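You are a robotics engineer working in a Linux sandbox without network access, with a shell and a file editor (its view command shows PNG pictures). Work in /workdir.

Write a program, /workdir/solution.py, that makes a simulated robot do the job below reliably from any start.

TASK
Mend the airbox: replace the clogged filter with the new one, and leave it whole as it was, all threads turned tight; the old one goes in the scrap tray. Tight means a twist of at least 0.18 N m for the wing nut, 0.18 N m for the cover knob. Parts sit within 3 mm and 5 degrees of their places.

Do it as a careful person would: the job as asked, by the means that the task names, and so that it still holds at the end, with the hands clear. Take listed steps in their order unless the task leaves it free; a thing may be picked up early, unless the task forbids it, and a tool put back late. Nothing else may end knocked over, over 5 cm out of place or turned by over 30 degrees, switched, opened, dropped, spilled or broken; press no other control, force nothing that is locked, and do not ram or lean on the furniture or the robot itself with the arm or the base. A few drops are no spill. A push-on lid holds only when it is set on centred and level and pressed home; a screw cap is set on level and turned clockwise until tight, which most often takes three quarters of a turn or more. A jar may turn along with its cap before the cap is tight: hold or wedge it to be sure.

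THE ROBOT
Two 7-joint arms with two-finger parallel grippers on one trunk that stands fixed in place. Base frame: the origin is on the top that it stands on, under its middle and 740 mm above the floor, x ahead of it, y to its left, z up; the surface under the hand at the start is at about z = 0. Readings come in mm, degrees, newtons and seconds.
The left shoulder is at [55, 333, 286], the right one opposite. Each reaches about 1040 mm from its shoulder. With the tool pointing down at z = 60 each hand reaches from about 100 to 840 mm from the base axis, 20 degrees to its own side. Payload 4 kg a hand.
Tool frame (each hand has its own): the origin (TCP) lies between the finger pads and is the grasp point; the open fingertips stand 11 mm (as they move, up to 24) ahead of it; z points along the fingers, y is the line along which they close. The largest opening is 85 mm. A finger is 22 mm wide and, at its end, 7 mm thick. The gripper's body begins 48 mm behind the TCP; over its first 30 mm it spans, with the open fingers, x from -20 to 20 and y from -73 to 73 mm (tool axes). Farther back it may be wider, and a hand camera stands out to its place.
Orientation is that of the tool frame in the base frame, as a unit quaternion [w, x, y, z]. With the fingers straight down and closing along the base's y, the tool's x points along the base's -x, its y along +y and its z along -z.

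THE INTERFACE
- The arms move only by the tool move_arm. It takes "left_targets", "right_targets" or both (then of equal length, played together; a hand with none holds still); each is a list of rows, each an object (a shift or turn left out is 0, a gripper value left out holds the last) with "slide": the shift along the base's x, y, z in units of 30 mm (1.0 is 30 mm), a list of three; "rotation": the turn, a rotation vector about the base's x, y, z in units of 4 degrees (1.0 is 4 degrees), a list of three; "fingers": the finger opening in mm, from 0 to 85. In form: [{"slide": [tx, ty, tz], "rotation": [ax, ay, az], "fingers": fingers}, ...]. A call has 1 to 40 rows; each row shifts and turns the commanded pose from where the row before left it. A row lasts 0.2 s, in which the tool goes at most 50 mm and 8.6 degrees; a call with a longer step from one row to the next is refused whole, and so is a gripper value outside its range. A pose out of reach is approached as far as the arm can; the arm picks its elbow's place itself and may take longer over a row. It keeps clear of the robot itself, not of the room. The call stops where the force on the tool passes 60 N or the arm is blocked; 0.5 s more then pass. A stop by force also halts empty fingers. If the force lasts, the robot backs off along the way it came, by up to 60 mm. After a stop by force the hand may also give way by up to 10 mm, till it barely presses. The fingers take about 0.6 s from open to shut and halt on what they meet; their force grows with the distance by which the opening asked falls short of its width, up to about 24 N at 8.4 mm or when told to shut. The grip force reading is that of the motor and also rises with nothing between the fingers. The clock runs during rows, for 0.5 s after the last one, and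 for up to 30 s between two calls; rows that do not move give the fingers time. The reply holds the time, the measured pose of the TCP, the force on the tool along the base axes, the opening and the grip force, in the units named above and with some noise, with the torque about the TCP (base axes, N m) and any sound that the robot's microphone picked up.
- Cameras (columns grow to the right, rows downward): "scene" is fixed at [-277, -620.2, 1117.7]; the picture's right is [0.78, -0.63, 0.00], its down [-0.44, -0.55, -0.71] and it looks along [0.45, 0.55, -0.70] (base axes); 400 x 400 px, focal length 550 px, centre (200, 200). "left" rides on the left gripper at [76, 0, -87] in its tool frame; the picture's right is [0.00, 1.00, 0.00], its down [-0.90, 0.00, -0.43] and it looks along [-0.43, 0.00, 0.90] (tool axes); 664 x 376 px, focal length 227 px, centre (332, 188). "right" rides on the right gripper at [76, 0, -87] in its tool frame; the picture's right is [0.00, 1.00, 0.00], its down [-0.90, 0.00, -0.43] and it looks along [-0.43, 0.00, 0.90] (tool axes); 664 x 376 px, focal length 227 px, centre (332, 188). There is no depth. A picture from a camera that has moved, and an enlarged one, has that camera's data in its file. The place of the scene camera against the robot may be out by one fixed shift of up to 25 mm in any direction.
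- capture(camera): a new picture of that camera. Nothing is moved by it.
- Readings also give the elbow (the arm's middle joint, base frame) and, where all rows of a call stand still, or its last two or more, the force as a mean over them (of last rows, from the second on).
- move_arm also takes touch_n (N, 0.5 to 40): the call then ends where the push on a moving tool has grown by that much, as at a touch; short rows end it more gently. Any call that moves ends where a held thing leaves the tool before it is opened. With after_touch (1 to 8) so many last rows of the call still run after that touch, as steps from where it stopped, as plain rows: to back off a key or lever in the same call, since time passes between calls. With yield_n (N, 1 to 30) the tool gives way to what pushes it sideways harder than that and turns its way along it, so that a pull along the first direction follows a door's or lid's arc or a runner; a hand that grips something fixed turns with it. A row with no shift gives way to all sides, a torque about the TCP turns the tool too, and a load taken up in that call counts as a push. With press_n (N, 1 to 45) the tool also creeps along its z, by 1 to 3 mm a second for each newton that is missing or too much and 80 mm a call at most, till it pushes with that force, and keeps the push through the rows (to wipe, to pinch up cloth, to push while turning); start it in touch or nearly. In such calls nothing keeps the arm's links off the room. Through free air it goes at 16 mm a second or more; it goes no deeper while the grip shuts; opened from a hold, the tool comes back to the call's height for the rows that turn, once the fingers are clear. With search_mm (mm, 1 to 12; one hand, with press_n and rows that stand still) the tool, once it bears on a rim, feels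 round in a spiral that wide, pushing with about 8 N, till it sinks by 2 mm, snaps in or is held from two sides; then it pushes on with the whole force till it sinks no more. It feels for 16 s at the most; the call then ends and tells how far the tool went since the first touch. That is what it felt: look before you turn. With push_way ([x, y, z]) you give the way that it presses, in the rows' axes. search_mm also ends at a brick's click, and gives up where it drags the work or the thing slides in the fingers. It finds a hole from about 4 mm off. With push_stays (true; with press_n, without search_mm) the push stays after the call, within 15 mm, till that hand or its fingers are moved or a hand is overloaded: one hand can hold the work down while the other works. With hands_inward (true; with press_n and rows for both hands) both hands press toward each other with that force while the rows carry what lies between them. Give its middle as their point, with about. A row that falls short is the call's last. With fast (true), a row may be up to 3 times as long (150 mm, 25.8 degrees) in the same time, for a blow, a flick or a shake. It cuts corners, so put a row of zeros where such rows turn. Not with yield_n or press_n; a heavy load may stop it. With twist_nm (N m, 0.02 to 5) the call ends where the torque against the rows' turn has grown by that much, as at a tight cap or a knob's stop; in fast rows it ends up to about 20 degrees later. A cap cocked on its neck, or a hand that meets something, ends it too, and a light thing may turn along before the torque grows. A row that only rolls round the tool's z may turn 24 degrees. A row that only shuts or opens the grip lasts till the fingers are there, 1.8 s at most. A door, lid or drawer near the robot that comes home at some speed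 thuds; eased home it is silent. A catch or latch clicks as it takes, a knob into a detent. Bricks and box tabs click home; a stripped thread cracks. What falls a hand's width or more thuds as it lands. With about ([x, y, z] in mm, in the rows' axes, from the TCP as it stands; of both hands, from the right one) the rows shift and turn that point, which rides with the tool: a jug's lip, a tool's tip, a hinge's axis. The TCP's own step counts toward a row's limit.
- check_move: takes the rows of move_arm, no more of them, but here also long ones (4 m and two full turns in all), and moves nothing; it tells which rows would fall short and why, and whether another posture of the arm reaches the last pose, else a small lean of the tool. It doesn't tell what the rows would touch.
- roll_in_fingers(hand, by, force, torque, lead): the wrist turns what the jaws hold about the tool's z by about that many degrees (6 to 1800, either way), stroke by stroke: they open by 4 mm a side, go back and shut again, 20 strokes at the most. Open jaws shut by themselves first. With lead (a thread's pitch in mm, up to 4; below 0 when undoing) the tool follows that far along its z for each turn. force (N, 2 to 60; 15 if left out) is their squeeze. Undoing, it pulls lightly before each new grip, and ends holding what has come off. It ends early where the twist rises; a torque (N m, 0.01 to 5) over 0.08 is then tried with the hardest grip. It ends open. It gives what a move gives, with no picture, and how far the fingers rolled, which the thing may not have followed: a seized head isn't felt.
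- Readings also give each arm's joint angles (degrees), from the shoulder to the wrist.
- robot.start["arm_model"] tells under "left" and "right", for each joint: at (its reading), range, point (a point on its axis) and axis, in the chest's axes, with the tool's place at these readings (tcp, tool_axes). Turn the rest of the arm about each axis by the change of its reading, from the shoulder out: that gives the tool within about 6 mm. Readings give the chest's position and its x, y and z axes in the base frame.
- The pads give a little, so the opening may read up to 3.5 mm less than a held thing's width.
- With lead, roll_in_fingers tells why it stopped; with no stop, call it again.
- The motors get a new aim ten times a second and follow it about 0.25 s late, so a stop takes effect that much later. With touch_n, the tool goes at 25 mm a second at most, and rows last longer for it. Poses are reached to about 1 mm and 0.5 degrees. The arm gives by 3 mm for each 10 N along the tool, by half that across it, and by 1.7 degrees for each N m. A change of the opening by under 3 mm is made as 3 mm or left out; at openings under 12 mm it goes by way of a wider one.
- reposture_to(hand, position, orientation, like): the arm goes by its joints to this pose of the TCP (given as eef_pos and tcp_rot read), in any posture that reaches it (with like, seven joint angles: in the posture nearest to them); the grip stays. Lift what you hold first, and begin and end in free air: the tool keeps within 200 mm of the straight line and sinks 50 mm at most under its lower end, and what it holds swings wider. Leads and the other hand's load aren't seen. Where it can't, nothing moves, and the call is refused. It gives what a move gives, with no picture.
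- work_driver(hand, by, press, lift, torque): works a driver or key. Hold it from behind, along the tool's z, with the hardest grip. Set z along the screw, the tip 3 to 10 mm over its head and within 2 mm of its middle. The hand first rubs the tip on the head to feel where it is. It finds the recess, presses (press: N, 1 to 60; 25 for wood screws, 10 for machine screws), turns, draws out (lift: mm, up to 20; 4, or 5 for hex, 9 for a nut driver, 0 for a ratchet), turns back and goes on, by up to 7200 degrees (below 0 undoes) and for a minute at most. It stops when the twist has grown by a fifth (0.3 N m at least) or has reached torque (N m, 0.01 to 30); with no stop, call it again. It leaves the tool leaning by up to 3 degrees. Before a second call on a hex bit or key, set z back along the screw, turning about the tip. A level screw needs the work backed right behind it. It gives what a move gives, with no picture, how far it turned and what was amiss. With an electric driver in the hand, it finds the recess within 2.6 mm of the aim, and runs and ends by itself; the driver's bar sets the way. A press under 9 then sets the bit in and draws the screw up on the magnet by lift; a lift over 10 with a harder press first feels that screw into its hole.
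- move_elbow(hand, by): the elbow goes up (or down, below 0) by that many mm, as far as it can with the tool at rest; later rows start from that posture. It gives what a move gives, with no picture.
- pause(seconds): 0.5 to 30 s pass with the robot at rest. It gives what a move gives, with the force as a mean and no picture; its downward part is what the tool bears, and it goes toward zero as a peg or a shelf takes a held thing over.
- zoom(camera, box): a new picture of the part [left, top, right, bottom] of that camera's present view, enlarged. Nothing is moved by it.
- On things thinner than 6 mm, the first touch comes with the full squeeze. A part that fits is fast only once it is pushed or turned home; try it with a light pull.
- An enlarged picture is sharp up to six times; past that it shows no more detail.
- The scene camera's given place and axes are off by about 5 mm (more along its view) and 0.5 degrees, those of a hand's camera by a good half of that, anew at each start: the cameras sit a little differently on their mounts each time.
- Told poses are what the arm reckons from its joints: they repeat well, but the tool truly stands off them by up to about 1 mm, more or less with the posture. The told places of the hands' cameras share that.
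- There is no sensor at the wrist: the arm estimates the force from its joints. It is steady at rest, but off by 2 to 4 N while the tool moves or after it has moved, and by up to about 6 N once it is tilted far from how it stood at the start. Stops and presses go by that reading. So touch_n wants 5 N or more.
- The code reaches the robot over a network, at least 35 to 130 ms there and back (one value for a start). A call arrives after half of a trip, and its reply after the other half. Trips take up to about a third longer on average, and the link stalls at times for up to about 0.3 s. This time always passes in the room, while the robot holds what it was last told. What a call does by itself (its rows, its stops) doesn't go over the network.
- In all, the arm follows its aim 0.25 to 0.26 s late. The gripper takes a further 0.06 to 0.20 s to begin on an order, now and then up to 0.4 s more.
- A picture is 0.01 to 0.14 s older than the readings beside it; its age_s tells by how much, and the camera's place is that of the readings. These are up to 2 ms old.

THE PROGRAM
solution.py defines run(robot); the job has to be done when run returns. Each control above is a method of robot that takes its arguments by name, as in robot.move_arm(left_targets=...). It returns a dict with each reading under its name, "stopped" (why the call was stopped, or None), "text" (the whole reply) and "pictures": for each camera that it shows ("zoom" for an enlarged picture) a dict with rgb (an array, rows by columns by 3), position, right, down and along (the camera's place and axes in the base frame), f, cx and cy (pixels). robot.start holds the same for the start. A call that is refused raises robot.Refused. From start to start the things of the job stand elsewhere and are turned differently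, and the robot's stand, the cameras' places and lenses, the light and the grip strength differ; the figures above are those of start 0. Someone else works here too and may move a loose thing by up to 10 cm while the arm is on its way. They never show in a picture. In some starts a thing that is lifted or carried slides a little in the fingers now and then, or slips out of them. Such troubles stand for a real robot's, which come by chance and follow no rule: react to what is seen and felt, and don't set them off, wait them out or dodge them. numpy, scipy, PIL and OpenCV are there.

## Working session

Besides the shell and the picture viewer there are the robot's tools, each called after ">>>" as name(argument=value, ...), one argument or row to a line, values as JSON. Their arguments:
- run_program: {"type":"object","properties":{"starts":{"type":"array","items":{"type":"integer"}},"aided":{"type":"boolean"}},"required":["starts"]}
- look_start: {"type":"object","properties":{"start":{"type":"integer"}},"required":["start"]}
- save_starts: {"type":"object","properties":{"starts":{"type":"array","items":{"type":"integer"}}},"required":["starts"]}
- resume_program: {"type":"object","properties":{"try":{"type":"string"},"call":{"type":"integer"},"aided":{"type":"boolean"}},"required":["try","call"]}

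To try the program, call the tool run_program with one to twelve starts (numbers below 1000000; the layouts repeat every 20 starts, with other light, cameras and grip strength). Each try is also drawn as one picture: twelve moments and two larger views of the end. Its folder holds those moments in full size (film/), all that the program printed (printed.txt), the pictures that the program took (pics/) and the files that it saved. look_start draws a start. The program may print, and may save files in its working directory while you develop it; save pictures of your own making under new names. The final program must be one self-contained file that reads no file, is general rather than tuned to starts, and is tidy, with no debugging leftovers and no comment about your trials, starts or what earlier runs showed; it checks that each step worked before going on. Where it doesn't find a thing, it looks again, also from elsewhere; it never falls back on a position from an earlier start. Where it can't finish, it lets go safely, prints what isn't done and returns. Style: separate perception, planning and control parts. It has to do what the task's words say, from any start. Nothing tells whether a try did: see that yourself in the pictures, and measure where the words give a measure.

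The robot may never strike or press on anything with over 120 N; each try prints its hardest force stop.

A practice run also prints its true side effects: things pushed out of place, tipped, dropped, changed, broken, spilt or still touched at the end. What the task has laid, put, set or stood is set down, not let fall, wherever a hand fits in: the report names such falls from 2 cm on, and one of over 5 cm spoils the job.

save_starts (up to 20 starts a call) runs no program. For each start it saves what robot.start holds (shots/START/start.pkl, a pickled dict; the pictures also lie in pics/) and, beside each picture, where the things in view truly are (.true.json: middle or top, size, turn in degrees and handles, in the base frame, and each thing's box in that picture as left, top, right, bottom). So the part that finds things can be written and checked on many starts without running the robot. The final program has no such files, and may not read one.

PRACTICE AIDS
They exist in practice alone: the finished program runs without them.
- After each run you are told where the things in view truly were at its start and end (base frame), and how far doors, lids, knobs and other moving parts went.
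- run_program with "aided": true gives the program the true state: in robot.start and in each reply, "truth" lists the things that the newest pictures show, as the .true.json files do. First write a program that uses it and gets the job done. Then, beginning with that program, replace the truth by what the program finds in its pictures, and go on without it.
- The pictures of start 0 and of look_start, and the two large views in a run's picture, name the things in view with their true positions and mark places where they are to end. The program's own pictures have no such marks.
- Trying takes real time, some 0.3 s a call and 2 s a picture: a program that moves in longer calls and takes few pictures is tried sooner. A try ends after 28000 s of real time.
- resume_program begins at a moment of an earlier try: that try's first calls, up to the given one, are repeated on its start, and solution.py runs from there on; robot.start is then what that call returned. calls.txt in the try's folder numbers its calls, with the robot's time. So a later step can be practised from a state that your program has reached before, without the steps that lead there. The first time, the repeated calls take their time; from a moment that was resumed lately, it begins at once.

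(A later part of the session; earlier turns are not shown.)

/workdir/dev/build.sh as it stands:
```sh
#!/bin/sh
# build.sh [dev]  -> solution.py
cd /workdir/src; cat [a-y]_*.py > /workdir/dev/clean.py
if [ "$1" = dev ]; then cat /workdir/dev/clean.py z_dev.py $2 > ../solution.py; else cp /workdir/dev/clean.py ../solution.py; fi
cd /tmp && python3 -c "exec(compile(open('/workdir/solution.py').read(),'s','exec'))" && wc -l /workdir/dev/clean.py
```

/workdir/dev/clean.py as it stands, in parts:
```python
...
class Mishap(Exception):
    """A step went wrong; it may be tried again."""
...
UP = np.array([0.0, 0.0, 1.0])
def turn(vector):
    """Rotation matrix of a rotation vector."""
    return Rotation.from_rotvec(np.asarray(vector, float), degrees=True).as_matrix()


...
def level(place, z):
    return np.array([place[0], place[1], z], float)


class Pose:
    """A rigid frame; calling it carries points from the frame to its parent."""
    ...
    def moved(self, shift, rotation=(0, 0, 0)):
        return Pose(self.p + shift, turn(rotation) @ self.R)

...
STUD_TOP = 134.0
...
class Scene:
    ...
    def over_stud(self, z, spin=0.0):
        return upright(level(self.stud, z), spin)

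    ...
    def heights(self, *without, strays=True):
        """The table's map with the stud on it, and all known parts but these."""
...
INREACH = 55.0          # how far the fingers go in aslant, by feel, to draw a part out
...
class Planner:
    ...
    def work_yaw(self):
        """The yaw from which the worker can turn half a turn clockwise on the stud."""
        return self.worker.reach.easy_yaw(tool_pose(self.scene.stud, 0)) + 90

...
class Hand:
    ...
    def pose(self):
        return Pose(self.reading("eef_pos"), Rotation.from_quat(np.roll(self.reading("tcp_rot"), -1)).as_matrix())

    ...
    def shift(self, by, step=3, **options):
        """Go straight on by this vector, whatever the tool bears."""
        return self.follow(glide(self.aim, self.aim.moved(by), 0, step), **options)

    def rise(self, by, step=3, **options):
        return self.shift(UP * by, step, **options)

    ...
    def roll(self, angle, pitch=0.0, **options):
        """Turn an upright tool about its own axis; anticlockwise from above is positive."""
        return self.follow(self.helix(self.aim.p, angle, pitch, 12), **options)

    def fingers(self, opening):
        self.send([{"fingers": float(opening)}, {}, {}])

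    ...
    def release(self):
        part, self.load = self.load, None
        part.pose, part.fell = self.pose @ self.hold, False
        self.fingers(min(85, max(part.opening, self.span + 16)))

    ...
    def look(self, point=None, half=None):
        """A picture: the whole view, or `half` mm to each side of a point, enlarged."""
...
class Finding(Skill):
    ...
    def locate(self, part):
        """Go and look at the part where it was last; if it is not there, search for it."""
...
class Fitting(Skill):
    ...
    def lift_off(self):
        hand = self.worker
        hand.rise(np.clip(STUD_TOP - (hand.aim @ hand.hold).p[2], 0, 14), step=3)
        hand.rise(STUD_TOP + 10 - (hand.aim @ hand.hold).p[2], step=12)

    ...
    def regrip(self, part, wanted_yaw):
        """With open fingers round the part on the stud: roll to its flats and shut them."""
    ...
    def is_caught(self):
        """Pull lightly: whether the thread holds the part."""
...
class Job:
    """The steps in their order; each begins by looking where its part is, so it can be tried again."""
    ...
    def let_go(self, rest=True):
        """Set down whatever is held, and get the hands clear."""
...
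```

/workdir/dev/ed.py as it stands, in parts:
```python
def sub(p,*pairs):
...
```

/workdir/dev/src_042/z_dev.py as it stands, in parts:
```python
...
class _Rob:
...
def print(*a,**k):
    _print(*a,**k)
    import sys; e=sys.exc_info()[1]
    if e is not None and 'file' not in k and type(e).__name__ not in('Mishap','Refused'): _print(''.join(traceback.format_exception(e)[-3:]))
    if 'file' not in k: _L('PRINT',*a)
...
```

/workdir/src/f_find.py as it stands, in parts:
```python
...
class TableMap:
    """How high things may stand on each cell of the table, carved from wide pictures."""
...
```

```bash
cd /workdir; python3 - <<'E'
import re,numpy as np
L=open('runs/043_start5/log.txt').read()
m=re.findall(r'^CAL \(.*',L,re.M)[-1]; c=eval(m[4:],{'array':np.array,'np':np})
open('src/zz_resume.txt','w').write('''

# ---- practice only
def run(robot):
    job=Job(_Rob(robot)); sc=job.scene; h=job.worker; f=job.fitting; nut=sc.nut
    sc.table=TableMap([]); sc.table.heights[:]=0; sc.stud=level(np.array(%r),STUD_TOP)
    h.mount=Pose(%r,turn(np.array(%r))); h.fingers(46); h.grey=np.array([135,128,117.]); h.look()
    for p in (sc.old,sc.retainer,nut): p.pose=sc.over_stud(p.seat)
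    for n in range(10):
        try:
            job.finding.locate(nut); z=nut.pose.p[2]
            f.regrip(nut,job.planner.work_yaw()-180)
            caught=f.is_caught(); print(n,'z %%.2f'%%z,'caught',caught,'w',h.width)
            if caught or n%%3==2:
                h.roll(180,nut.pitch); print('  rolled',h.pose.p,h.width,'caught',f.is_caught())
                if f.is_caught(): h.release(); continue
            f.lift_off(); h.rise(-(10+3*(n%%4)),step=3); h.roll(25*n-60); nut.lost=True; h.load=None; h.fingers(46)
        except Mishap as m: print(n,m); job.let_go(rest=False)
'''%(c[3].tolist(),c[0].tolist(),c[1].tolist()))
E
dev/build.sh dev zz_resume.txt
```

```text
2201 /workdir/dev/clean.py
```

>>> resume_program(
  try="043_start5",
  call=292,
  aided=true,
)

```text
start 5: the program ran to its end; ended at 745 s after 158 calls; force stops 0; side effects: none; picture: runs/045_start5/film.png
truly, at the start (base frame, mm): new filter middle [243.0, 462.0, 25.0], turned 7.0 degrees; airbox cover middle [250.0, 150.0, 80.0], turned -90.0 degrees; cover knob middle [250.0, 150.0, 136.0], turned -90.0 degrees; scrap tray top [370.0, -230.0, 4.0], turned -90.0 degrees; leaflet middle [516.0, 349.0, 133.0], turned -100.0 degrees; ball bearing middle [290.0, -90.0, 7.0], turned -85.0 degrees; scrap tray middle [370.0, -230.0, 15.0], turned -90.0 degrees
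truly, at the end (base frame, mm): new filter middle [401.0, 10.0, 25.0], turned 66.0 degrees; filter retainer middle [250.0, 150.0, 92.0], turned -90.0 degrees; airbox cover middle [539.0, -151.0, 44.0], turned -120.0 degrees; wing nut middle [250.0, 150.0, 114.0], turned 69.0 degrees; cover knob middle [479.0, -70.0, 12.0], turned -117.0 degrees; clogged filter middle [250.0, 150.0, 61.0], turned -90.0 degrees; scrap tray top [370.0, -230.0, 4.0], turned -90.0 degrees; ball bearing middle [290.0, -90.0, 7.0], turned -85.0 degrees; leaflet middle [516.0, 349.0, 133.0], turned -100.0 degrees; scrap tray middle [370.0, -230.0, 15.0], turned -90.0 degrees
0 z 104.47 caught False w 14.4
1 z 103.68 caught False w 15.1
2 z 104.07 caught False w 15.1
  rolled [250.1 150.4 130.7] 15.1 caught False
3 z 104.80 caught False w 14.8
3 it slipped out of the fingers
4 z 103.97 caught False w 15.1
5 z 104.10 caught False w 14.8
  rolled [250.2 150.2 131.3] 14.8 caught False
6 z 104.58 caught False w 15.1
7 z 103.79 caught False w 15.1
8 z 103.83 caught False w 15.1
  rolled [250.4 150.5 130.3] 15.1 caught False
9 z 104.35 caught False w 14.8
```

```bash
cd /workdir; wc -l src/*; cat dev/ed.py; cat dev/build.sh; grep -n "def unscrew" -A60 src/i_job.py
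```

```text
   132 src/a_head.py
   108 src/b_shape.py
   136 src/c_parts.py
    96 src/d_view.py
    84 src/e_fit.py
   282 src/f_find.py
   208 src/f_scene.py
   312 src/g_plan.py
   133 src/g_planner.py
   199 src/h_hand.py
    46 src/h_mover.py
   465 src/i_job.py
    66 src/z_dev.py
    20 src/zz_chaos.txt
    28 src/zz_drops.txt
    41 src/zz_edges.txt
     9 src/zz_elbow.txt
    17 src/zz_moved.txt
    18 src/zz_resume.txt
     7 src/zz_state.txt
  2407 total
def sub(p,*pairs):
    p='/workdir/src/'+p; s=open(p).read()
    for a,b in pairs:
        if isinstance(a,tuple):
            i=s.index(a[0]); j=s.index(a[1],i) if a[1] else len(s); s=s[:i]+b+s[j:]
        else:
            assert s.count(a)==1,(a,s.count(a)); s=s.replace(a,b)
    open(p,'w').write(s)
#!/bin/sh
# build.sh [dev]  -> solution.py
cd /workdir/src; cat [a-y]_*.py > /workdir/dev/clean.py
if [ "$1" = dev ]; then cat /workdir/dev/clean.py z_dev.py $2 > ../solution.py; else cp /workdir/dev/clean.py ../solution.py; fi
cd /tmp && python3 -c "exec(compile(open('/workdir/solution.py').read(),'s','exec'))" && wc -l /workdir/dev/clean.py
287:    def unscrew(self, part):
288-        """Turn the part off its thread, half a turn at a time; ends holding it."""
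289-        hand = self.worker
290-        for _ in range(24):
291-            self.regrip(part, self.planner.work_yaw() - 180)
292-            hand.roll(180, part.pitch)
293-            if part.pose.p[2] > part.thread - 2.5 and not self.is_caught():
294-                return
295-            hand.release()
296-            self.check(part)
297-        raise Mishap("it does not come off its thread")
298-
299-    def start_thread(self, part):
300-        """Turn the held part, resting on its thread, till the thread has taken it."""
301-        hand, stud = self.worker, self.scene.stud
302-        for _ in range(3):
303-            hand.rise(-1)
304-            hand.follow(hand.helix(stud, -180, part.pitch, 8), twist_nm=self.AIMED_TWIST)
305-            hand.rise(1)
306-            if self.is_caught():
307-                hand.release()
308-                self.check(part)
309-                return
310-            hand.follow(hand.helix(stud, wrap(self.planner.work_yaw() - tool_yaw(hand.aim) - 90) + 90, 0, 8))
311-            hand.feel_down(hand.aim.p[2] - 4)
312-        raise Mishap("its thread does not take")
313-
314-    def wind_tight(self, part):
315-        """Turn on for half a turn at most, the last of it step by step; gives the twist that it then held."""
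316-        hand = self.worker
317-        start, shut = tool_yaw(hand.aim), hand.width
318-        hand.follow(hand.helix(hand.aim.p, -165, part.pitch, 3), twist_nm=0.3)
319-        twists = [0.0]
320-        while len(twists) < 12 and wrap(start - tool_yaw(hand.aim) - 90) < 95:
321-            hand.follow(hand.helix(hand.aim.p, -4, part.pitch, 4), linger=2)
322-            twists.append(hand.twist)
323-            if np.mean(twists[-2:]) > self.AIMED_TWIST or hand.width > shut + 0.7:
324-                break
325-        hand.release()
326-        return twists[-1] - hand.twist
327-
328-    def tighten(self, part):
329-        """Run the part down its thread, and turn it till it has twice held enough twist."""
330-        hand, held = self.worker, []
331-        for _ in range(30):
332-            self.regrip(part, self.planner.work_yaw())
333-            if part.pose.p[2] - part.seat > part.pitch:
334-                hand.roll(-180, part.pitch, twist_nm=self.AIMED_TWIST)
335-                hand.release()
336-            else:
337-                held.append(self.wind_tight(part))
338-            self.check(part)
339-            if len(held) > 1 and min(held[-2:]) >= self.ENOUGH_TWIST and part.pose.p[2] < part.seat + 1.5:
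340-                print(f"The {part.name} holds {held[-1]:.2f} N m.")
341-                return
342-        raise Mishap("it does not get tight")
343-
344-
345-# ======================================================================================
346-# The job
347-# ======================================================================================
```

```bash
cd /workdir; grep -n "def gripper_points" -B3 -A40 src/g_plan.py; grep -n "def drag" -A45 src/i_job.py src/h_mover.py; grep -n "def scan" -A45 src/*.py
```

```text
74-
75-
76-@functools.lru_cache(maxsize=64)
77:def gripper_points(opening):
78-    """Points on the underside of the gripper, in the tool frame."""
79-    tip, jaw = fingertip(opening), opening / 2
80-    slabs = [((-11, 11), (jaw, jaw + 9), tip), ((-11, 11), (jaw + 9, jaw + 22), tip - 16),
81-             ((-14, 14), (jaw + 22, min(73, jaw + 40)), -20), ((-20, 20), (0, 73), -48),
82-             ((-45, 45), (0, 50), -78), ((50, 100), (0, 35), -68), ((-80, 80), (0, 50), -160),
83-             ((-50, 50), (0, 50), -225), ((-50, 50), (0, 50), -290)]
84-    points = np.vstack([np.mgrid[x0:x1:(2 + (x1 - x0) // 14) * 1j, y0:y1:(2 + (y1 - y0) // 14) * 1j,
85-                                 z:z:1j].reshape(3, -1).T for (x0, x1), (y0, y1), z in slabs])
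86-    return np.vstack([points, points * [1, -1, 1]])
87-
88-
89-def grip_on(part, pose, yaw, lean=0.0):
90-    """The tool's pose for holding a part that stands, if need be a little askew."""
91-    axis = tool_pose(pose.p, yaw, lean).axis
92-    corner = part.bite * np.cos(np.radians(lean)) + 9 * abs(np.sin(np.radians(lean)))
93-    pinch = part.pinch + max(0.0, corner - max(part.bite, part.pinch - 2))
94-    askew = Pose(pose.p, pose.R @ turn(-UP * pose.spin))
95-    return askew @ tool_pose(UP * pinch - (fingertip(part.width) - part.bite) * axis, yaw, lean)
96-
97-
98-def standing_grips(part, pose, lean):
99-    """Cost, tool pose and opening of the ways to hold a standing part with the jaws flat on it."""
100-    return [((lean / 25) ** 2, grip_on(part, pose, pose.spin + yaw, lean), part.opening)
101-            for yaw in range(0, 360, part.shape.period or 15)]
102-
103-
104-def uphill(tool):
105-    """The direction across the pads of a leaning tool that rises."""
106-    return tool.R[:, 0] * np.sign(tool.R[2, 0])
107-
108-
109-def pinch_at(point, height, width, yaw, lean, aside=0.0):
110-    """The tool's pose for pinching a point this high over the floor, that far aside of the pads' middle.
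111-
112-    None if the fingers cannot get down to it.
113-    """
114-    slant, tool = np.radians(abs(lean)), tool_pose(point, yaw, lean)
115-    bite = min(9.0, (height - 0.2 - (11 - aside) * np.sin(slant)) / np.cos(slant))
116-    tool = tool.moved(aside * uphill(tool) - (fingertip(width) - bite) * tool.axis)
117-    return tool if bite > 0.8 and tool(gripper_points(width))[:, 2].min() > point[2] - height else None
src/i_job.py:163:    def drag(self, part):
src/i_job.py-164-        """Draw a part out from under something with the fingertips; tells whether there was room to."""
src/i_job.py-165-        cost, tool, hand = self.planner.slide(part, Terrain.drags)
src/i_job.py-166-        if cost >= BLOCKED:
src/i_job.py-167-            return False
src/i_job.py-168-        shift = -SLIDE * unit(level(tool.axis, 0))
src/i_job.py-169-        self.mover.travel(hand, tool, 0)
src/i_job.py-170-        if not hand.shift(INREACH * tool.axis, touch_n=hand.TOUCH):
src/i_job.py-171-            hand.feel_down(hand.aim.p[2] + part.foot - part.top - 6)
src/i_job.py-172-        hand.shift(shift - UP * 1.5)
src/i_job.py-173-        part.pose = part.pose.moved(shift)
src/i_job.py-174-        hand.shift(-INREACH * tool.axis, step=15)
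src/i_job.py-175-        return True
src/i_job.py-176-
src/i_job.py-177-    def park(self, hand, clear_of=None):
src/i_job.py-178-        """Set the held part down on a free spot, if need be well away from some place."""
src/i_job.py-179-        table, shape = self.scene.table, hand.load.shape
src/i_job.py-180-        for _ in range(4):
src/i_job.py-181-            tool = self.planner.parking(hand, clear_of)
src/i_job.py-182-            self.mover.travel(hand, tool.moved(UP * 60))
src/i_job.py-183-            self.sight.note_strays(hand)
src/i_job.py-184-            if not table.strays[table.around((tool @ hand.hold)(shape.middle), shape.radius + 22)].any():
src/i_job.py-185-                break
src/i_job.py-186-        self.set_down(hand, 0)
src/i_job.py-187-
src/i_job.py-188-    def put_in_tray(self):
src/i_job.py-189-        hand, part = self.worker, self.worker.load
src/i_job.py-190-        _, tool = self.planner.tray_setting(part, stance(part.shape, hand.hold, hand.span))
src/i_job.py-191-        if tool is None:
src/i_job.py-192-            raise Mishap("the arm cannot bring it to the tray")
src/i_job.py-193-        self.mover.travel(hand, tool.moved(UP * 70))
src/i_job.py-194-        hand.move(hand.aim.moved(self.sight.tray_shift(hand)))
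src/i_job.py-195-        self.set_down(hand, TRAY_FLOOR)
src/i_job.py-196-
src/i_job.py-197-    def set_down(self, hand, z):
src/i_job.py-198-        """Lower the held part till it bears on a surface at this height, and let go of it."""
src/i_job.py-199-        shape = hand.load.shape
src/i_job.py-200-        hand.rise(min(0, z + 30 - shape.lowest(hand.aim @ hand.hold)), step=22)
src/i_job.py-201-        for _ in range(3):
src/i_job.py-202-            pose = self.sight.in_hand(hand)
src/i_job.py-203-            place = level(pose(shape.middle), shape.lowest(pose) + 5)
src/i_job.py-204-            most = np.clip(185 - hand.aim.tilt, 30, MOST_LEAN)
src/i_job.py-205-            tool = upright(place, tool_yaw(hand.aim)) @ stance(shape, hand.hold, hand.span, most)
src/i_job.py-206-            if hand.aim.angle_to(tool) > 2.5:
src/i_job.py-207-                hand.move(tool, step=10)
src/i_job.py-208-            if not hand.feel_down(hand.aim.p[2] - shape.lowest(hand.aim @ hand.hold) + z - 12):
src/f_scene.py:178:    def scan(self, hand, part, last):
src/f_scene.py-179-        """Merit and pose of the likeliest sight of a part that was lost at this last place."""
src/f_scene.py-180-        scene, shape, view = self.scene, part.shape, hand.look()
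src/f_scene.py-181-        eye, middle, heights = view.camera.p, min(shape.middle[2], shape.radius), scene.heights(strays=False)
src/f_scene.py-182-
src/f_scene.py-183-        def in_the_open(point):
src/f_scene.py-184-            near_side = point + shape.radius * unit(level(eye - point, 0))
src/f_scene.py-185-            return scene.table.in_sight(eye, np.array([point, near_side]), heights).any()
src/f_scene.py-186-
src/f_scene.py-187-        places, covered = [], ~bare_table(view)     # glare may wash a colour out, so all that stands out is tried
src/f_scene.py-188-        masks = [view.coloured(part.colour), covered, bulges(view, covered, 1.6 * shape.bound)]
src/f_scene.py-189-        for mask in masks[part.colour in (GREY, STEEL):]:
src/f_scene.py-190-            patches = sorted(likely_places(view, part, middle, mask), key=lambda place: apart(place, last))
src/f_scene.py-191-            places += [level(place, 1) for place in patches if in_the_open(level(place, shape.height + 12))
src/f_scene.py-192-                       and all(apart(place, other) > 15 for other in places)][:8]
src/f_scene.py-193-        if apart(eye, last) < 150:
src/f_scene.py-194-            deck = max([other.deck for other in scene.known() if scene.on_stud(other.pose)] + [DISH_TOP - 5])
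src/f_scene.py-195-            places += [level(scene.stud, deck)] + scene.table.low_places(last)[:10]
src/f_scene.py-196-        fits = [(0.0, None)]
src/f_scene.py-197-        for place in places:
src/f_scene.py-198-            centre = place + UP * middle
src/f_scene.py-199-            if not view.shows(view.project(centre), 12) or view.behind_fingers(centre[None])[0]:
src/f_scene.py-200-                continue
src/f_scene.py-201-            closer = hand.look(centre, shape.bound + 44)
src/f_scene.py-202-            merit, pose = fit_resting(closer, part, place, 40, scene.screens(part, centre))
src/f_scene.py-203-            seen = pose and (place[2] > 25 or in_the_open(pose(shape.middle) + 20 * UP))
src/f_scene.py-204-            if seen and not scene.rules_out(part, pose):
src/f_scene.py-205-                fits.append((min(merit, FAIR_MERIT) if part.is_doubtful(pose) else merit, pose))
src/f_scene.py-206-            if fits[-1][0] > FAIR_MERIT:
src/f_scene.py-207-                break
src/f_scene.py-208-        return likeliest(fits)
```

```bash
cd /workdir; sed -n 1,286p src/i_job.py
```

```text
# ======================================================================================
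# Skills: perception, planning and control working together
# ======================================================================================

class Skill:
    """What every skill works with; the worker is the hand that does all work on the airbox."""

    def __init__(self, sight, planner, mover):
        self.sight, self.planner, self.mover = sight, planner, mover
        self.scene, self.hands, self.worker = planner.scene, planner.hands, planner.worker


class Finding(Skill):
    """Goes and looks for things."""

    surveys = 0

    def survey(self):
        """Map the table from high up, from other places each time; find airbox, new filter and tray."""
        scene, views = self.scene, []
        shift = 45 * heading(140 * self.surveys) * (self.surveys > 0)
        self.surveys += 1
        for side, tool in STATIONS:
            hand = self.hands[side]
            self.mover.fly(hand, tool.moved(shift))
            views.append(hand.look())
            for part, z in ((scene.cover, scene.cover.seat), (scene.new, 0)):
                part.pose = part.pose or self.sight.spot(hand, views[-1], part, z)
            if hand is not self.worker:
                self.mover.rest(hand)
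        scene.chart(views, [hand.reach.shoulder for hand in self.hands.values()])

    def measure(self, hand):
        """Look at the airbox from all sides, to learn the stud's place and that of this hand's camera."""
        scene, views = self.scene, []
        hand.mount, yaw = Pose(), hand.reach.easy_yaw(tool_pose(scene.stud, 0))
        for turned, z in ((150, 290), (110, 195), (20, 195), (-70, 195), (-130, 290), (-150, 195)):
            self.mover.travel(hand, tool_pose(level(scene.stud, z), yaw + turned), 85)
            views.append(hand.look(level(scene.stud, 115), 60))
        found = calibrate(views, scene.cover, scene.knob)
        if found is None:
            scene.cover.pose = scene.stud = None
            self.survey()
            raise Mishap("the cover and its knob were not seen clearly")
        hand.mount, scene.cover.pose, scene.knob.pose = found
        scene.stud = level(scene.knob.pose.p, STUD_TOP)
        for part in (scene.nut, scene.retainer, scene.old):
            part.pose = scene.over_stud(part.seat)

    def inspect(self, part):
        """Go and look at the part from close above; tells whether it is where it was thought to be."""
        stud, hand = self.scene.stud, self.worker
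        if self.scene.on_stud(part.pose):
            above = max(STUD_TOP, part.seat + part.shape.height) + 32
            yaw = tool_yaw(hand.aim) if apart(hand.aim.p, stud) < 20 else self.planner.work_yaw()
            self.mover.travel(hand, tool_pose(level(stud, above), yaw), part.opening)
            return self.sight.on_stud(part) or self.sight.snagged(part)
        part.pose = part.righted
        hand, tool = self.planner.outlook(part)
        self.mover.travel(hand, tool.moved(UP * (HOVER - LOOK_RISE)), part.opening)
        self.sight.note_strays(hand)
        hand, tool = self.planner.outlook(part)
        self.mover.travel(hand, tool, part.opening)
        return self.sight.resting(hand, part)

    def sightings(self, part, last):
        """Go from lookout to lookout; yields the clear sights of a lost part at once, the doubtful ones last."""
        doubtful = []
        for hand, tool in self.planner.lookouts(last):
            self.mover.travel(hand, tool, 85)
            merit, pose = self.sight.scan(hand, part, last)
            if merit > FAIR_MERIT:
                yield pose
            elif merit > LEAST_MERIT:
                doubtful.append((merit, pose))
        for _, pose in sorted(doubtful, key=lambda fit: -fit[0]):
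            yield pose

    def locate(self, part):
        """Go and look at the part where it was last; if it is not there, search for it."""
        scene, last = self.scene, part.pose
        if part.lost and apart(last.p, scene.stud) < 30:
            part.pose = scene.over_stud(part.seat)
        if (not part.lost or scene.on_stud(part.pose)) and self.inspect(part):
            return
        for pose in self.sightings(part, last.p):
            part.pose, part.lost = pose, False
            scene.table.mark_strays(part.middle, part.shape.bound + 45, False)
            try:
                if self.inspect(part):
                    return
            except Mishap as mishap:
                print(f"looking for the {part.name}: {mishap}")
                part.lost = True
                for hand in self.hands.values():
                    hand.withdraw()
        part.pose = last
        raise Mishap("it is nowhere to be seen")


class Handling(Skill):
    """Picks loose parts up and sets them down."""

    def __init__(self, finding):
        super().__init__(finding.sight, finding.planner, finding.mover)
        self.finding = finding

    def take(self, part):
        """Get a loose part, just seen, into the worker's final grip."""
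        self.mover.grasp(self.worker, part, self.make_handy(part))
        self.worker.rise(12, step=4)

    def make_handy(self, part):
        """Stand a loose part, just seen, elsewhere till the worker's final grip can be had; gives that grip."""
        remedies = iter(2 * [self.clear_hindrance, self.shove, self.drag])      # each gets two turns at most
        for _ in range(10):
            cost, tool, hand = self.planner.grip(part)
            if self.planner.final_grip(part)[0] < BLOCKED:
                return tool
            if cost < BLOCKED or not any(remedy(part) for remedy in remedies):
                self.carry_aside(hand, part, tool)
            self.finding.locate(part)
        raise Mishap("it could not be got hold of from above")

    def carry_aside(self, hand, part, tool, clear_of=None):
        """Take a loose part with this grip and stand it on a free spot."""
        if tool is None:
            raise Mishap("it is out of reach")
        self.mover.grasp(hand, part, tool)
        hand.rise(12, step=4)
        self.sight.in_hand(hand)
        self.park(hand, clear_of)

    def clear_hindrance(self, part):
        """Set aside a loose part that keeps the fingers from this one; tells whether there was any."""
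        other = self.planner.hindrance(part)
        if other is None:
            return False
        self.finding.locate(other)
        cost, tool, hand = self.planner.grip(other)
        if cost < BLOCKED:
            self.carry_aside(hand, other, tool, part.middle)
        return cost < BLOCKED

    def shove(self, part):
        """Push a hemmed-in part into the open with the shut fingers; tells whether there was room to."""
        cost, tool, hand = self.planner.slide(part, Terrain.shoves)
        if cost >= BLOCKED:
            return False
        shift = SLIDE * unit(level(part.middle - tool.p, 0))
        self.mover.travel(hand, tool.moved(UP * 30), 0)
        if hand.feel_down(tool.p[2]):
            raise Mishap("the fingers met something on their way down")
        part.lost = True
        hand.move(tool.moved(shift), step=4, touch_n=10)
        part.pose, part.lost = part.pose.moved(level(hand.pose.p - tool.p, 0) - shift / 8), False
        hand.move(hand.aim.moved(-shift / 15))
        hand.rise(LOOK_RISE, step=15)
        return True

    def drag(self, part):
        """Draw a part out from under something with the fingertips; tells whether there was room to."""
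        cost, tool, hand = self.planner.slide(part, Terrain.drags)
        if cost >= BLOCKED:
            return False
        shift = -SLIDE * unit(level(tool.axis, 0))
        self.mover.travel(hand, tool, 0)
        if not hand.shift(INREACH * tool.axis, touch_n=hand.TOUCH):
            hand.feel_down(hand.aim.p[2] + part.foot - part.top - 6)
        hand.shift(shift - UP * 1.5)
        part.pose = part.pose.moved(shift)
        hand.shift(-INREACH * tool.axis, step=15)
        return True

    def park(self, hand, clear_of=None):
        """Set the held part down on a free spot, if need be well away from some place."""
        table, shape = self.scene.table, hand.load.shape
        for _ in range(4):
            tool = self.planner.parking(hand, clear_of)
            self.mover.travel(hand, tool.moved(UP * 60))
            self.sight.note_strays(hand)
            if not table.strays[table.around((tool @ hand.hold)(shape.middle), shape.radius + 22)].any():
                break
        self.set_down(hand, 0)

    def put_in_tray(self):
        hand, part = self.worker, self.worker.load
        _, tool = self.planner.tray_setting(part, stance(part.shape, hand.hold, hand.span))
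        if tool is None:
            raise Mishap("the arm cannot bring it to the tray")
        self.mover.travel(hand, tool.moved(UP * 70))
        hand.move(hand.aim.moved(self.sight.tray_shift(hand)))
        self.set_down(hand, TRAY_FLOOR)

    def set_down(self, hand, z):
        """Lower the held part till it bears on a surface at this height, and let go of it."""
        shape = hand.load.shape
        hand.rise(min(0, z + 30 - shape.lowest(hand.aim @ hand.hold)), step=22)
        for _ in range(3):
            pose = self.sight.in_hand(hand)
            place = level(pose(shape.middle), shape.lowest(pose) + 5)
            most = np.clip(185 - hand.aim.tilt, 30, MOST_LEAN)
            tool = upright(place, tool_yaw(hand.aim)) @ stance(shape, hand.hold, hand.span, most)
            if hand.aim.angle_to(tool) > 2.5:
                hand.move(tool, step=10)
            if not hand.feel_down(hand.aim.p[2] - shape.lowest(hand.aim @ hand.hold) + z - 12):
                raise Mishap("it met no surface to stand on")
            leeway = 12 if tool.tilt < 140 else 5.5 if tool.tilt < 160 else 2.5
            if -max(leeway, 6) < shape.lowest(hand.pose @ hand.hold) - z < leeway:
                hand.release()
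                hand.rise(LOOK_RISE, step=15)
                return
            hand.rise(8)
        self.scene.table.mark_strays(place, shape.radius, True)
        raise Mishap("something lies where it was to stand")


class Fitting(Skill):
    """Takes parts off the stud and puts them on it."""

    ENOUGH_TWIST, AIMED_TWIST = 0.28, 0.5       # N m; the task asks for 0.18

    def take(self, part):
        """Get a part, just seen on the stud, off it; ends holding it."""
        if part.pitch:
            self.unscrew(part)
        else:
            tool = self.planner.final_grip(part)[1] if part is self.scene.old else None
            self.mover.grasp(self.worker, part, tool or grip_on(part, part.pose, self.planner.work_yaw()))
        self.lift_off()

    def lift_off(self):
        hand = self.worker
        hand.rise(np.clip(STUD_TOP - (hand.aim @ hand.hold).p[2], 0, 14), step=3)
        hand.rise(STUD_TOP + 10 - (hand.aim @ hand.hold).p[2], step=12)

    def slip_on(self, part):
        """Lower the held part over the stud to its seat or thread, feeling round if it catches."""
        scene, hand, end = self.scene, self.worker, part.thread or part.seat
        self.sight.in_hand(hand)
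        spin = part.pose.spin + self.planner.work_yaw() - tool_yaw(hand.aim) if part.pitch or part is scene.new else 0
        self.mover.travel(hand, scene.over_stud(STUD_TOP + 10, spin) @ hand.hold.inverse())
        rounds = [np.zeros(3)] * 3 + [r * heading(a) for r in (0.8, 1.6) for a in (0, 180, 60, 240, 120, 300)]
        pose = self.sight.in_hand(hand)
        for offset in rounds:
            tool = scene.over_stud(pose.p[2], spin).moved(offset) @ hand.hold.inverse()
            hand.move(tool)
            hand.move(tool.moved(-UP * 1.5))
            hand.feel_down(hand.aim.p[2] - (pose.p[2] - end) - 2)
            pose = self.sight.in_hand(hand)
            if pose.p[2] < end + 1.3:
                return
            hand.rise(5)
            pose = pose.moved(UP * 5)
        raise Mishap("it does not go over the stud")

    def regrip(self, part, wanted_yaw):
        """With open fingers round the part on the stud: roll to its flats and shut them."""
        hand, easy = self.worker, self.planner.work_yaw() - 90
        yaw = wanted_yaw + wrap(part.pose.spin - wanted_yaw, part.shape.period)
        tool = grip_on(part, self.scene.over_stud(part.pose.p[2]), yaw)
        joint = hand.reading("joint angles")[6]
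        change = (yaw - easy) - (joint + wrap(tool_yaw(hand.aim) - easy - joint))
        if abs(change) > 1:
            hand.roll(change)
        if hand.aim.p[2] > tool.p[2] + 5:
            self.mover.grasp(hand, part, tool)
        else:
            hand.move(tool)
            hand.close(part)

    def is_caught(self):
        """Pull lightly: whether the thread holds the part."""
        hand = self.worker
        before = hand.pose.p[2]
        hand.rise(3)
        caught = hand.pose.p[2] - before < 1.5
        hand.rise(-3)
        return caught

    def check(self, part):
        if not self.sight.on_stud(part):
            raise Mishap("it is no longer on the stud")
```

```bash
cd /workdir; sed -n 1,199p src/h_hand.py; cat dev/t37.py
```

```text
# ======================================================================================
# Control
# ======================================================================================

class Hand:
    """One arm with its gripper and camera."""

    TOUCH = 6.0     # N

    def __init__(self, robot, side, readings):
        self.robot, self.side, self.readings = robot, side, readings
        self.reach = Reach(side, readings["arm_model"][side], np.array(readings["chest position"]))
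        self.aim = self.pose            # the commanded pose
        self.mount = Pose()             # how its camera sits off the place that is told
        self.lens = None                # its camera's pose on the tool, focal length, centre and size
        self.grey = None                # the table's colour as its camera sees it
        self.load = None                # the part it holds,
        self.hold, self.span = None, 0  # that part's pose in the tool frame, and the jaws' width on it

    def reading(self, name):
        return np.array(self.readings[f"{self.side}_{name}"], float)

    @property
    def pose(self):
        return Pose(self.reading("eef_pos"), Rotation.from_quat(np.roll(self.reading("tcp_rot"), -1)).as_matrix())

    @property
    def width(self):
        return float(self.reading("width"))

    @property
    def twist(self):
        return self.reading("moment")[2]

    @property
    def load_points(self):
        """The held part's points in the tool frame."""
        return self.hold(self.load.shape.points) if self.load else np.zeros((0, 3))

    def send(self, rows, **options):
        """Play the rows; tells why they were stopped, if they were."""
        reply = self.robot.move_arm(**{f"{self.side}_targets": rows}, **options)
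        self.readings.update(reply)
        return reply["stopped"]

    def follow(self, path, fingers=None, linger=0, **options):
        """Go through these poses; tells whether a touch or twist that was asked for ended it."""
        for first in range(0, len(path), 36):
            poses = [self.aim] + path[first:first + 36]
            rows = [{"slide": ((b.p - a.p) / 30).tolist(), "rotation": (turn_vector(b.R @ a.R.T) / 4).tolist()}
                    for a, b in zip(poses, poses[1:])]
            if fingers is not None:
                rows[0]["fingers"] = float(fingers)
            stopped = self.send(rows + [{}] * linger, **options)
            felt = bool(stopped) and "asked" in stopped
            self.aim = self.on_line(poses) if felt else self.pose if stopped else poses[-1]
            if self.load and self.width < self.span - 6:
                self.load.pose, self.load.lost, self.load.fell = self.pose @ self.hold, True, True
                self.load = None
                raise Mishap("it slipped out of the fingers")
            if felt:
                return True
            if stopped:
                raise Mishap(stopped.split(";")[0])
        return False

    def on_line(self, poses):
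        """The commanded pose after a touch: on the line of these poses, as far as the tool got."""
        way, here = unit(poses[-1].p - poses[0].p), self.pose
        turned = wrap(tool_yaw(here) - tool_yaw(poses[0])) * (not np.allclose(poses[0].R, poses[1].R, atol=0.01))
        return poses[0].moved(way * ((here.p - poses[0].p) @ way), UP * turned)

    def yaw_change(self, goal):
        """The roll to the goal, going the way that keeps the last joint within its range."""
        joint = self.reading("joint angles")[6] * self.reach.sense
        easy = [self.reach.easy_yaw(pose) for pose in (self.aim, goal)]
        now = joint + wrap(tool_yaw(self.aim) - easy[0] - joint)
        change = wrap(tool_yaw(goal) - tool_yaw(self.aim))
        then = now + change - wrap(easy[1] - easy[0])
        return change - 360 * np.sign(then) * (abs(then) > 190)

    def is_at(self, goal):
        return np.linalg.norm(self.pose.p - goal.p) < 2.5 and self.pose.angle_to(goal) < 1.5

    def move(self, goal, step=45, **options):
        """Go to a pose through free air, and make sure of being there."""
        for _ in range(3):
            if self.follow(glide(self.aim, goal, self.yaw_change(goal), step), **options):
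                return True
            if self.is_at(goal):
                self.aim = self.aim.moved(0.25 * (self.pose.p - goal.p))
                return False
            self.aim = self.pose
            if np.linalg.norm(self.reading("contact_force")) > 1.5 * self.TOUCH:
                break
        raise Mishap(f"the {self.side} arm did not get where it was sent")

    def cross(self, goal, step, aside, fingers):
        """Go a long way through free air, in legs, lifting the elbow wherever it has swung out."""
        path = detour(self.aim, goal, self.yaw_change(goal), step, aside)
        for leg in np.array_split(path, np.ceil(len(path) / 12)):
            self.raise_elbow()
            self.follow(list(leg), fingers)
        self.raise_elbow()
        if not self.is_at(goal):
            self.move(goal, step)

    def raise_elbow(self):
        sunk = (self.reach.elbow(self.aim) - self.reading("elbow"))[2]
        if sunk > 40:
            self.readings.update(self.robot.move_elbow(hand=self.side, by=float(sunk)))

    def swing(self, goal):
        """Go to a pose by the joints, which also sets the elbow upright; for free air only."""
        self.readings.update(self.robot.reposture_to(
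            hand=self.side, position=goal.p.tolist(), like=[float(a) for a in self.reach.posture(goal)],
            orientation=np.roll(Rotation.from_matrix(goal.R).as_quat(), 1).tolist()))
        self.aim = self.pose

    @property
    def is_contorted(self):
        """Whether the shoulder has turned far aside, or the wrist is bent the wrong way."""
        joints = self.reading("joint angles")
        return abs(joints[0] - self.reach.sense * bearing(self.reach.to_wrist(self.pose))) > 70 or joints[5] < 0

    def shift(self, by, step=3, **options):
        """Go straight on by this vector, whatever the tool bears."""
        return self.follow(glide(self.aim, self.aim.moved(by), 0, step), **options)

    def rise(self, by, step=3, **options):
        return self.shift(UP * by, step, **options)

    def feel_down(self, z):
        """Lower the TCP to this height; tells whether it came to bear on something on the way."""
        while self.aim.p[2] > z + 0.1:
            if self.rise(z - self.aim.p[2], step=4, touch_n=self.TOUCH) or self.pose.p[2] > z + 1.2:
                before = self.pose.p[2]
                self.rise(-2.5)
                if before - self.pose.p[2] < 1.2:
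                    self.rise(self.pose.p[2] - self.aim.p[2] - 0.5)
                    return True
        return False

    def helix(self, axis, angle, pitch, step):
        """Poses that turn the tool about an upright axis as a thread of this pitch does."""
        count = int(np.ceil(abs(angle) / step))
        arm = self.aim.p - level(axis, self.aim.p[2])
        return [self.aim.moved(turn(UP * a) @ arm - arm + UP * pitch * a / 360, UP * a)
                for a in angle * np.arange(1, count + 1) / count]

    def roll(self, angle, pitch=0.0, **options):
        """Turn an upright tool about its own axis; anticlockwise from above is positive."""
        return self.follow(self.helix(self.aim.p, angle, pitch, 12), **options)

    def fingers(self, opening):
        self.send([{"fingers": float(opening)}, {}, {}])

    def close(self, part):
        self.fingers(0)
        if not -3 - 2 * part.lies < self.width - part.girth(self.pose) < 5:
            part.misses.append(part.middle)
            part.lost = part.is_doubtful(part.pose)
            raise Mishap("the fingers did not close on it squarely")
        part.misses.clear()
        self.load, self.hold, self.span = part, self.pose.inverse() @ part.pose, self.width

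    def release(self):
        part, self.load = self.load, None
        part.pose, part.fell = self.pose @ self.hold, False
        self.fingers(min(85, max(part.opening, self.span + 16)))

    def withdraw(self):
        """Open the fingers and go up; what is still held is first lowered till it bears on something."""
        if self.load:
            self.feel_down(0)
            self.release()
        self.fingers(min(85, max(self.width + 8, 46)))
        self.rise(max(0, 200 - self.aim.p[2]), step=15)

    def look(self, point=None, half=None):
        """A picture: the whole view, or `half` mm to each side of a point, enlarged."""
        picture = self.robot.capture(camera=self.side)["pictures"][self.side] if point is None else \
            self.robot.zoom(camera=self.side, box=self.box_around(point, half))["pictures"]["zoom"]
        view = View(picture, self.pose, self.width, self.mount, self.grey)
        if point is None:
            self.lens = (self.pose.inverse() @ view.told, view.f, view.centre, view.rgb.shape[1::-1])
        if self.grey is None:
            columns, rows = view.table_pixels().T
            view.grey = self.grey = np.median(view.rgb[rows, columns], axis=0)
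        return view

    def box_around(self, point, half):
        seat, f, centre, size = self.lens
        x, y, depth = (self.pose @ seat @ self.mount).inverse()(point)
        radius = min(max(f * half * np.linalg.norm([x, y, depth]) / depth ** 2, 25), size[1] / 2)
        middle = np.clip(centre + f * np.array([x, y]) / depth, radius, np.array(size) - radius)
        return [int(edge) for edge in (*(middle - radius), *(middle + radius))]
from t13 import *
import os,re
start=pickle.load(open(sorted(glob.glob('/workdir/shots/*/start.pkl'))[0],'rb'))
class Rob: pass
def setup(run):
    r=Rob(); r.start=start; job=Job(r); sc=job.scene
    L=open(run+'/log.txt').read()
    t=TableMap(survey_views(run)); t.heights=np.load(run+'/heights.npy'); sc.table=t
    m=re.findall(r'^CAL .*',L,re.M)[-1]; c=eval(m[4:],{'array':np.array,'np':np})
    sc.stud=level(c[3],STUD_TOP); sc.knob.pose=upright(c[3]); sc.cover.pose=upright(c[2])
    for p in (sc.nut,sc.retainer,sc.old): p.pose=sc.over_stud(p.seat)
    if not os.environ.get('NOOV'): t.add_overhangs(sc.stud)
    ms=re.findall(r'spot new filter met (?:\[[^]]*\]|\S+) \[([^]]*)\]',L)
    sc.new.pose=upright(level(np.array(ms[-1].split(),float),0))
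    rot=abs(sc.stud[0]-283)<5
    sc.tray.pose=upright(np.array([99,-141,0.]),45) if rot else upright(level(sc.stud+[120,-380,0],0),90)
    for h in job.hands.values(): h.aim=REST[h.side]
    return job
def runs():
    out={}
    for run in sorted(glob.glob('/workdir/runs/03[0-3]_*')):
        if os.path.exists(run+'/heights.npy') and 'CAL (' in open(run+'/log.txt').read(): out.setdefault(int(run.split('start')[1])%20,[]).append(run)
    return out
def carry(job,part,hand,tool):
    hand.load,hand.hold,hand.span=part,tool.inverse()@part.pose,part.width
    hand.aim=tool.moved(UP*(12 if part.foot<10 else 144-part.foot)); hand.readings[hand.side+'_joint angles']=hand.reach.posture(hand.aim); hand.readings[hand.side+'_width']=part.width
    goal=job.planner.parking(hand); cost,z,aside=job.planner.route(job.planner.terrain(part),hand,goal)
    part.pose=goal@hand.hold; hand.load=None
    return '%s:%s(%.0f,%.0f) z%.0f c%.0f'%(part.name[:3] if part is not job.scene.knob else 'knob',hand.side[0],*part.pose.p[:2],z,cost)
if __name__=='__main__':
  for k,rs in sorted(runs().items()):
    for run in (rs if k in(6,17) else rs[-1:]):
        job=setup(run); sc=job.scene; pl=job.planner
        c0=pl.final_grip(sc.new)[0]; out=[]
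        if c0>=BLOCKED:
            c,tool,hand=pl.grip(sc.new); out.append(carry(job,sc.new,hand,tool))
        for p in (sc.knob,sc.cover,sc.nut,sc.retainer): out.append(carry(job,p,job.worker,grip_on(p,p.pose,pl.work_yaw())))
        print(k,'%.0f'%c0,' '.join(out),'then %.0f'%pl.final_grip(sc.new)[0])
```

```bash
cd /workdir/dev; cp -r ../src src_057; cat > e58.py <<'EOF'
from ed import sub
sub('i_job.py',
('''        hand = self.worker
        for _ in range(24):
            self.regrip(part, self.planner.work_yaw() - 180)
            hand.roll(180, part.pitch)
            if part.pose.p[2] > part.thread - 2.5 and not self.is_caught():
                return
            hand.release()
            self.check(part)
        raise Mishap("it does not come off its thread")
''','''        hand, yaw = self.worker, self.planner.work_yaw() - 180
        self.regrip(part, yaw)
        if self.is_free(part):
            return
        for _ in range(24):
            hand.roll(180, part.pitch)
            if self.is_free(part):
                return
            hand.release()
            self.check(part)
            self.regrip(part, yaw)
        raise Mishap("it does not come off its thread")
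'''),
('''    def check(self, part):
''','''    def is_free(self, part):
        """Whether the held part is clear of its thread."""
        return part.pose.p[2] > part.thread - 2.5 and not self.is_caught()

    def check(self, part):
'''),
('''        hand.shift(shift - UP * 1.5)
        part.pose = part.pose.moved(shift)
        hand.shift(-INREACH * tool.axis, step=15)
''','''        hand.shift(shift - UP * 1.5, touch_n=15)
        part.pose = part.pose.moved(shift)
        hand.shift(-INREACH * tool.axis, step=5, touch_n=15)
'''))
sub('g_plan.py',
('''             ((-45, 45), (0, 50), -78), ((50, 100), (0, 35), -68), ((-80, 80), (0, 50), -160),
             ((-50, 50), (0, 50), -225), ((-50, 50), (0, 50), -290)]
''','''             ((50, 100), (0, 35), -68), ((-80, 80), (0, 50), -160)]
    slabs += [((-45, 45), (0, 50), z) for z in (-78, -105, -132)]
    slabs += [((-50, 50), (0, 50), z) for z in (-192, -225, -258, -290)]
'''))
EOF
python3 e58.py && ./build.sh && python3 unused.py | grep -v free; awk 'length>120' clean.py; (time python3 t37.py > /tmp/c.txt) 2>&1 | grep real; diff /tmp/b.txt /tmp/c.txt && echo same
```

```text
2209 /workdir/dev/clean.py
unused []
undefined []
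real	3m11.393s
same
```

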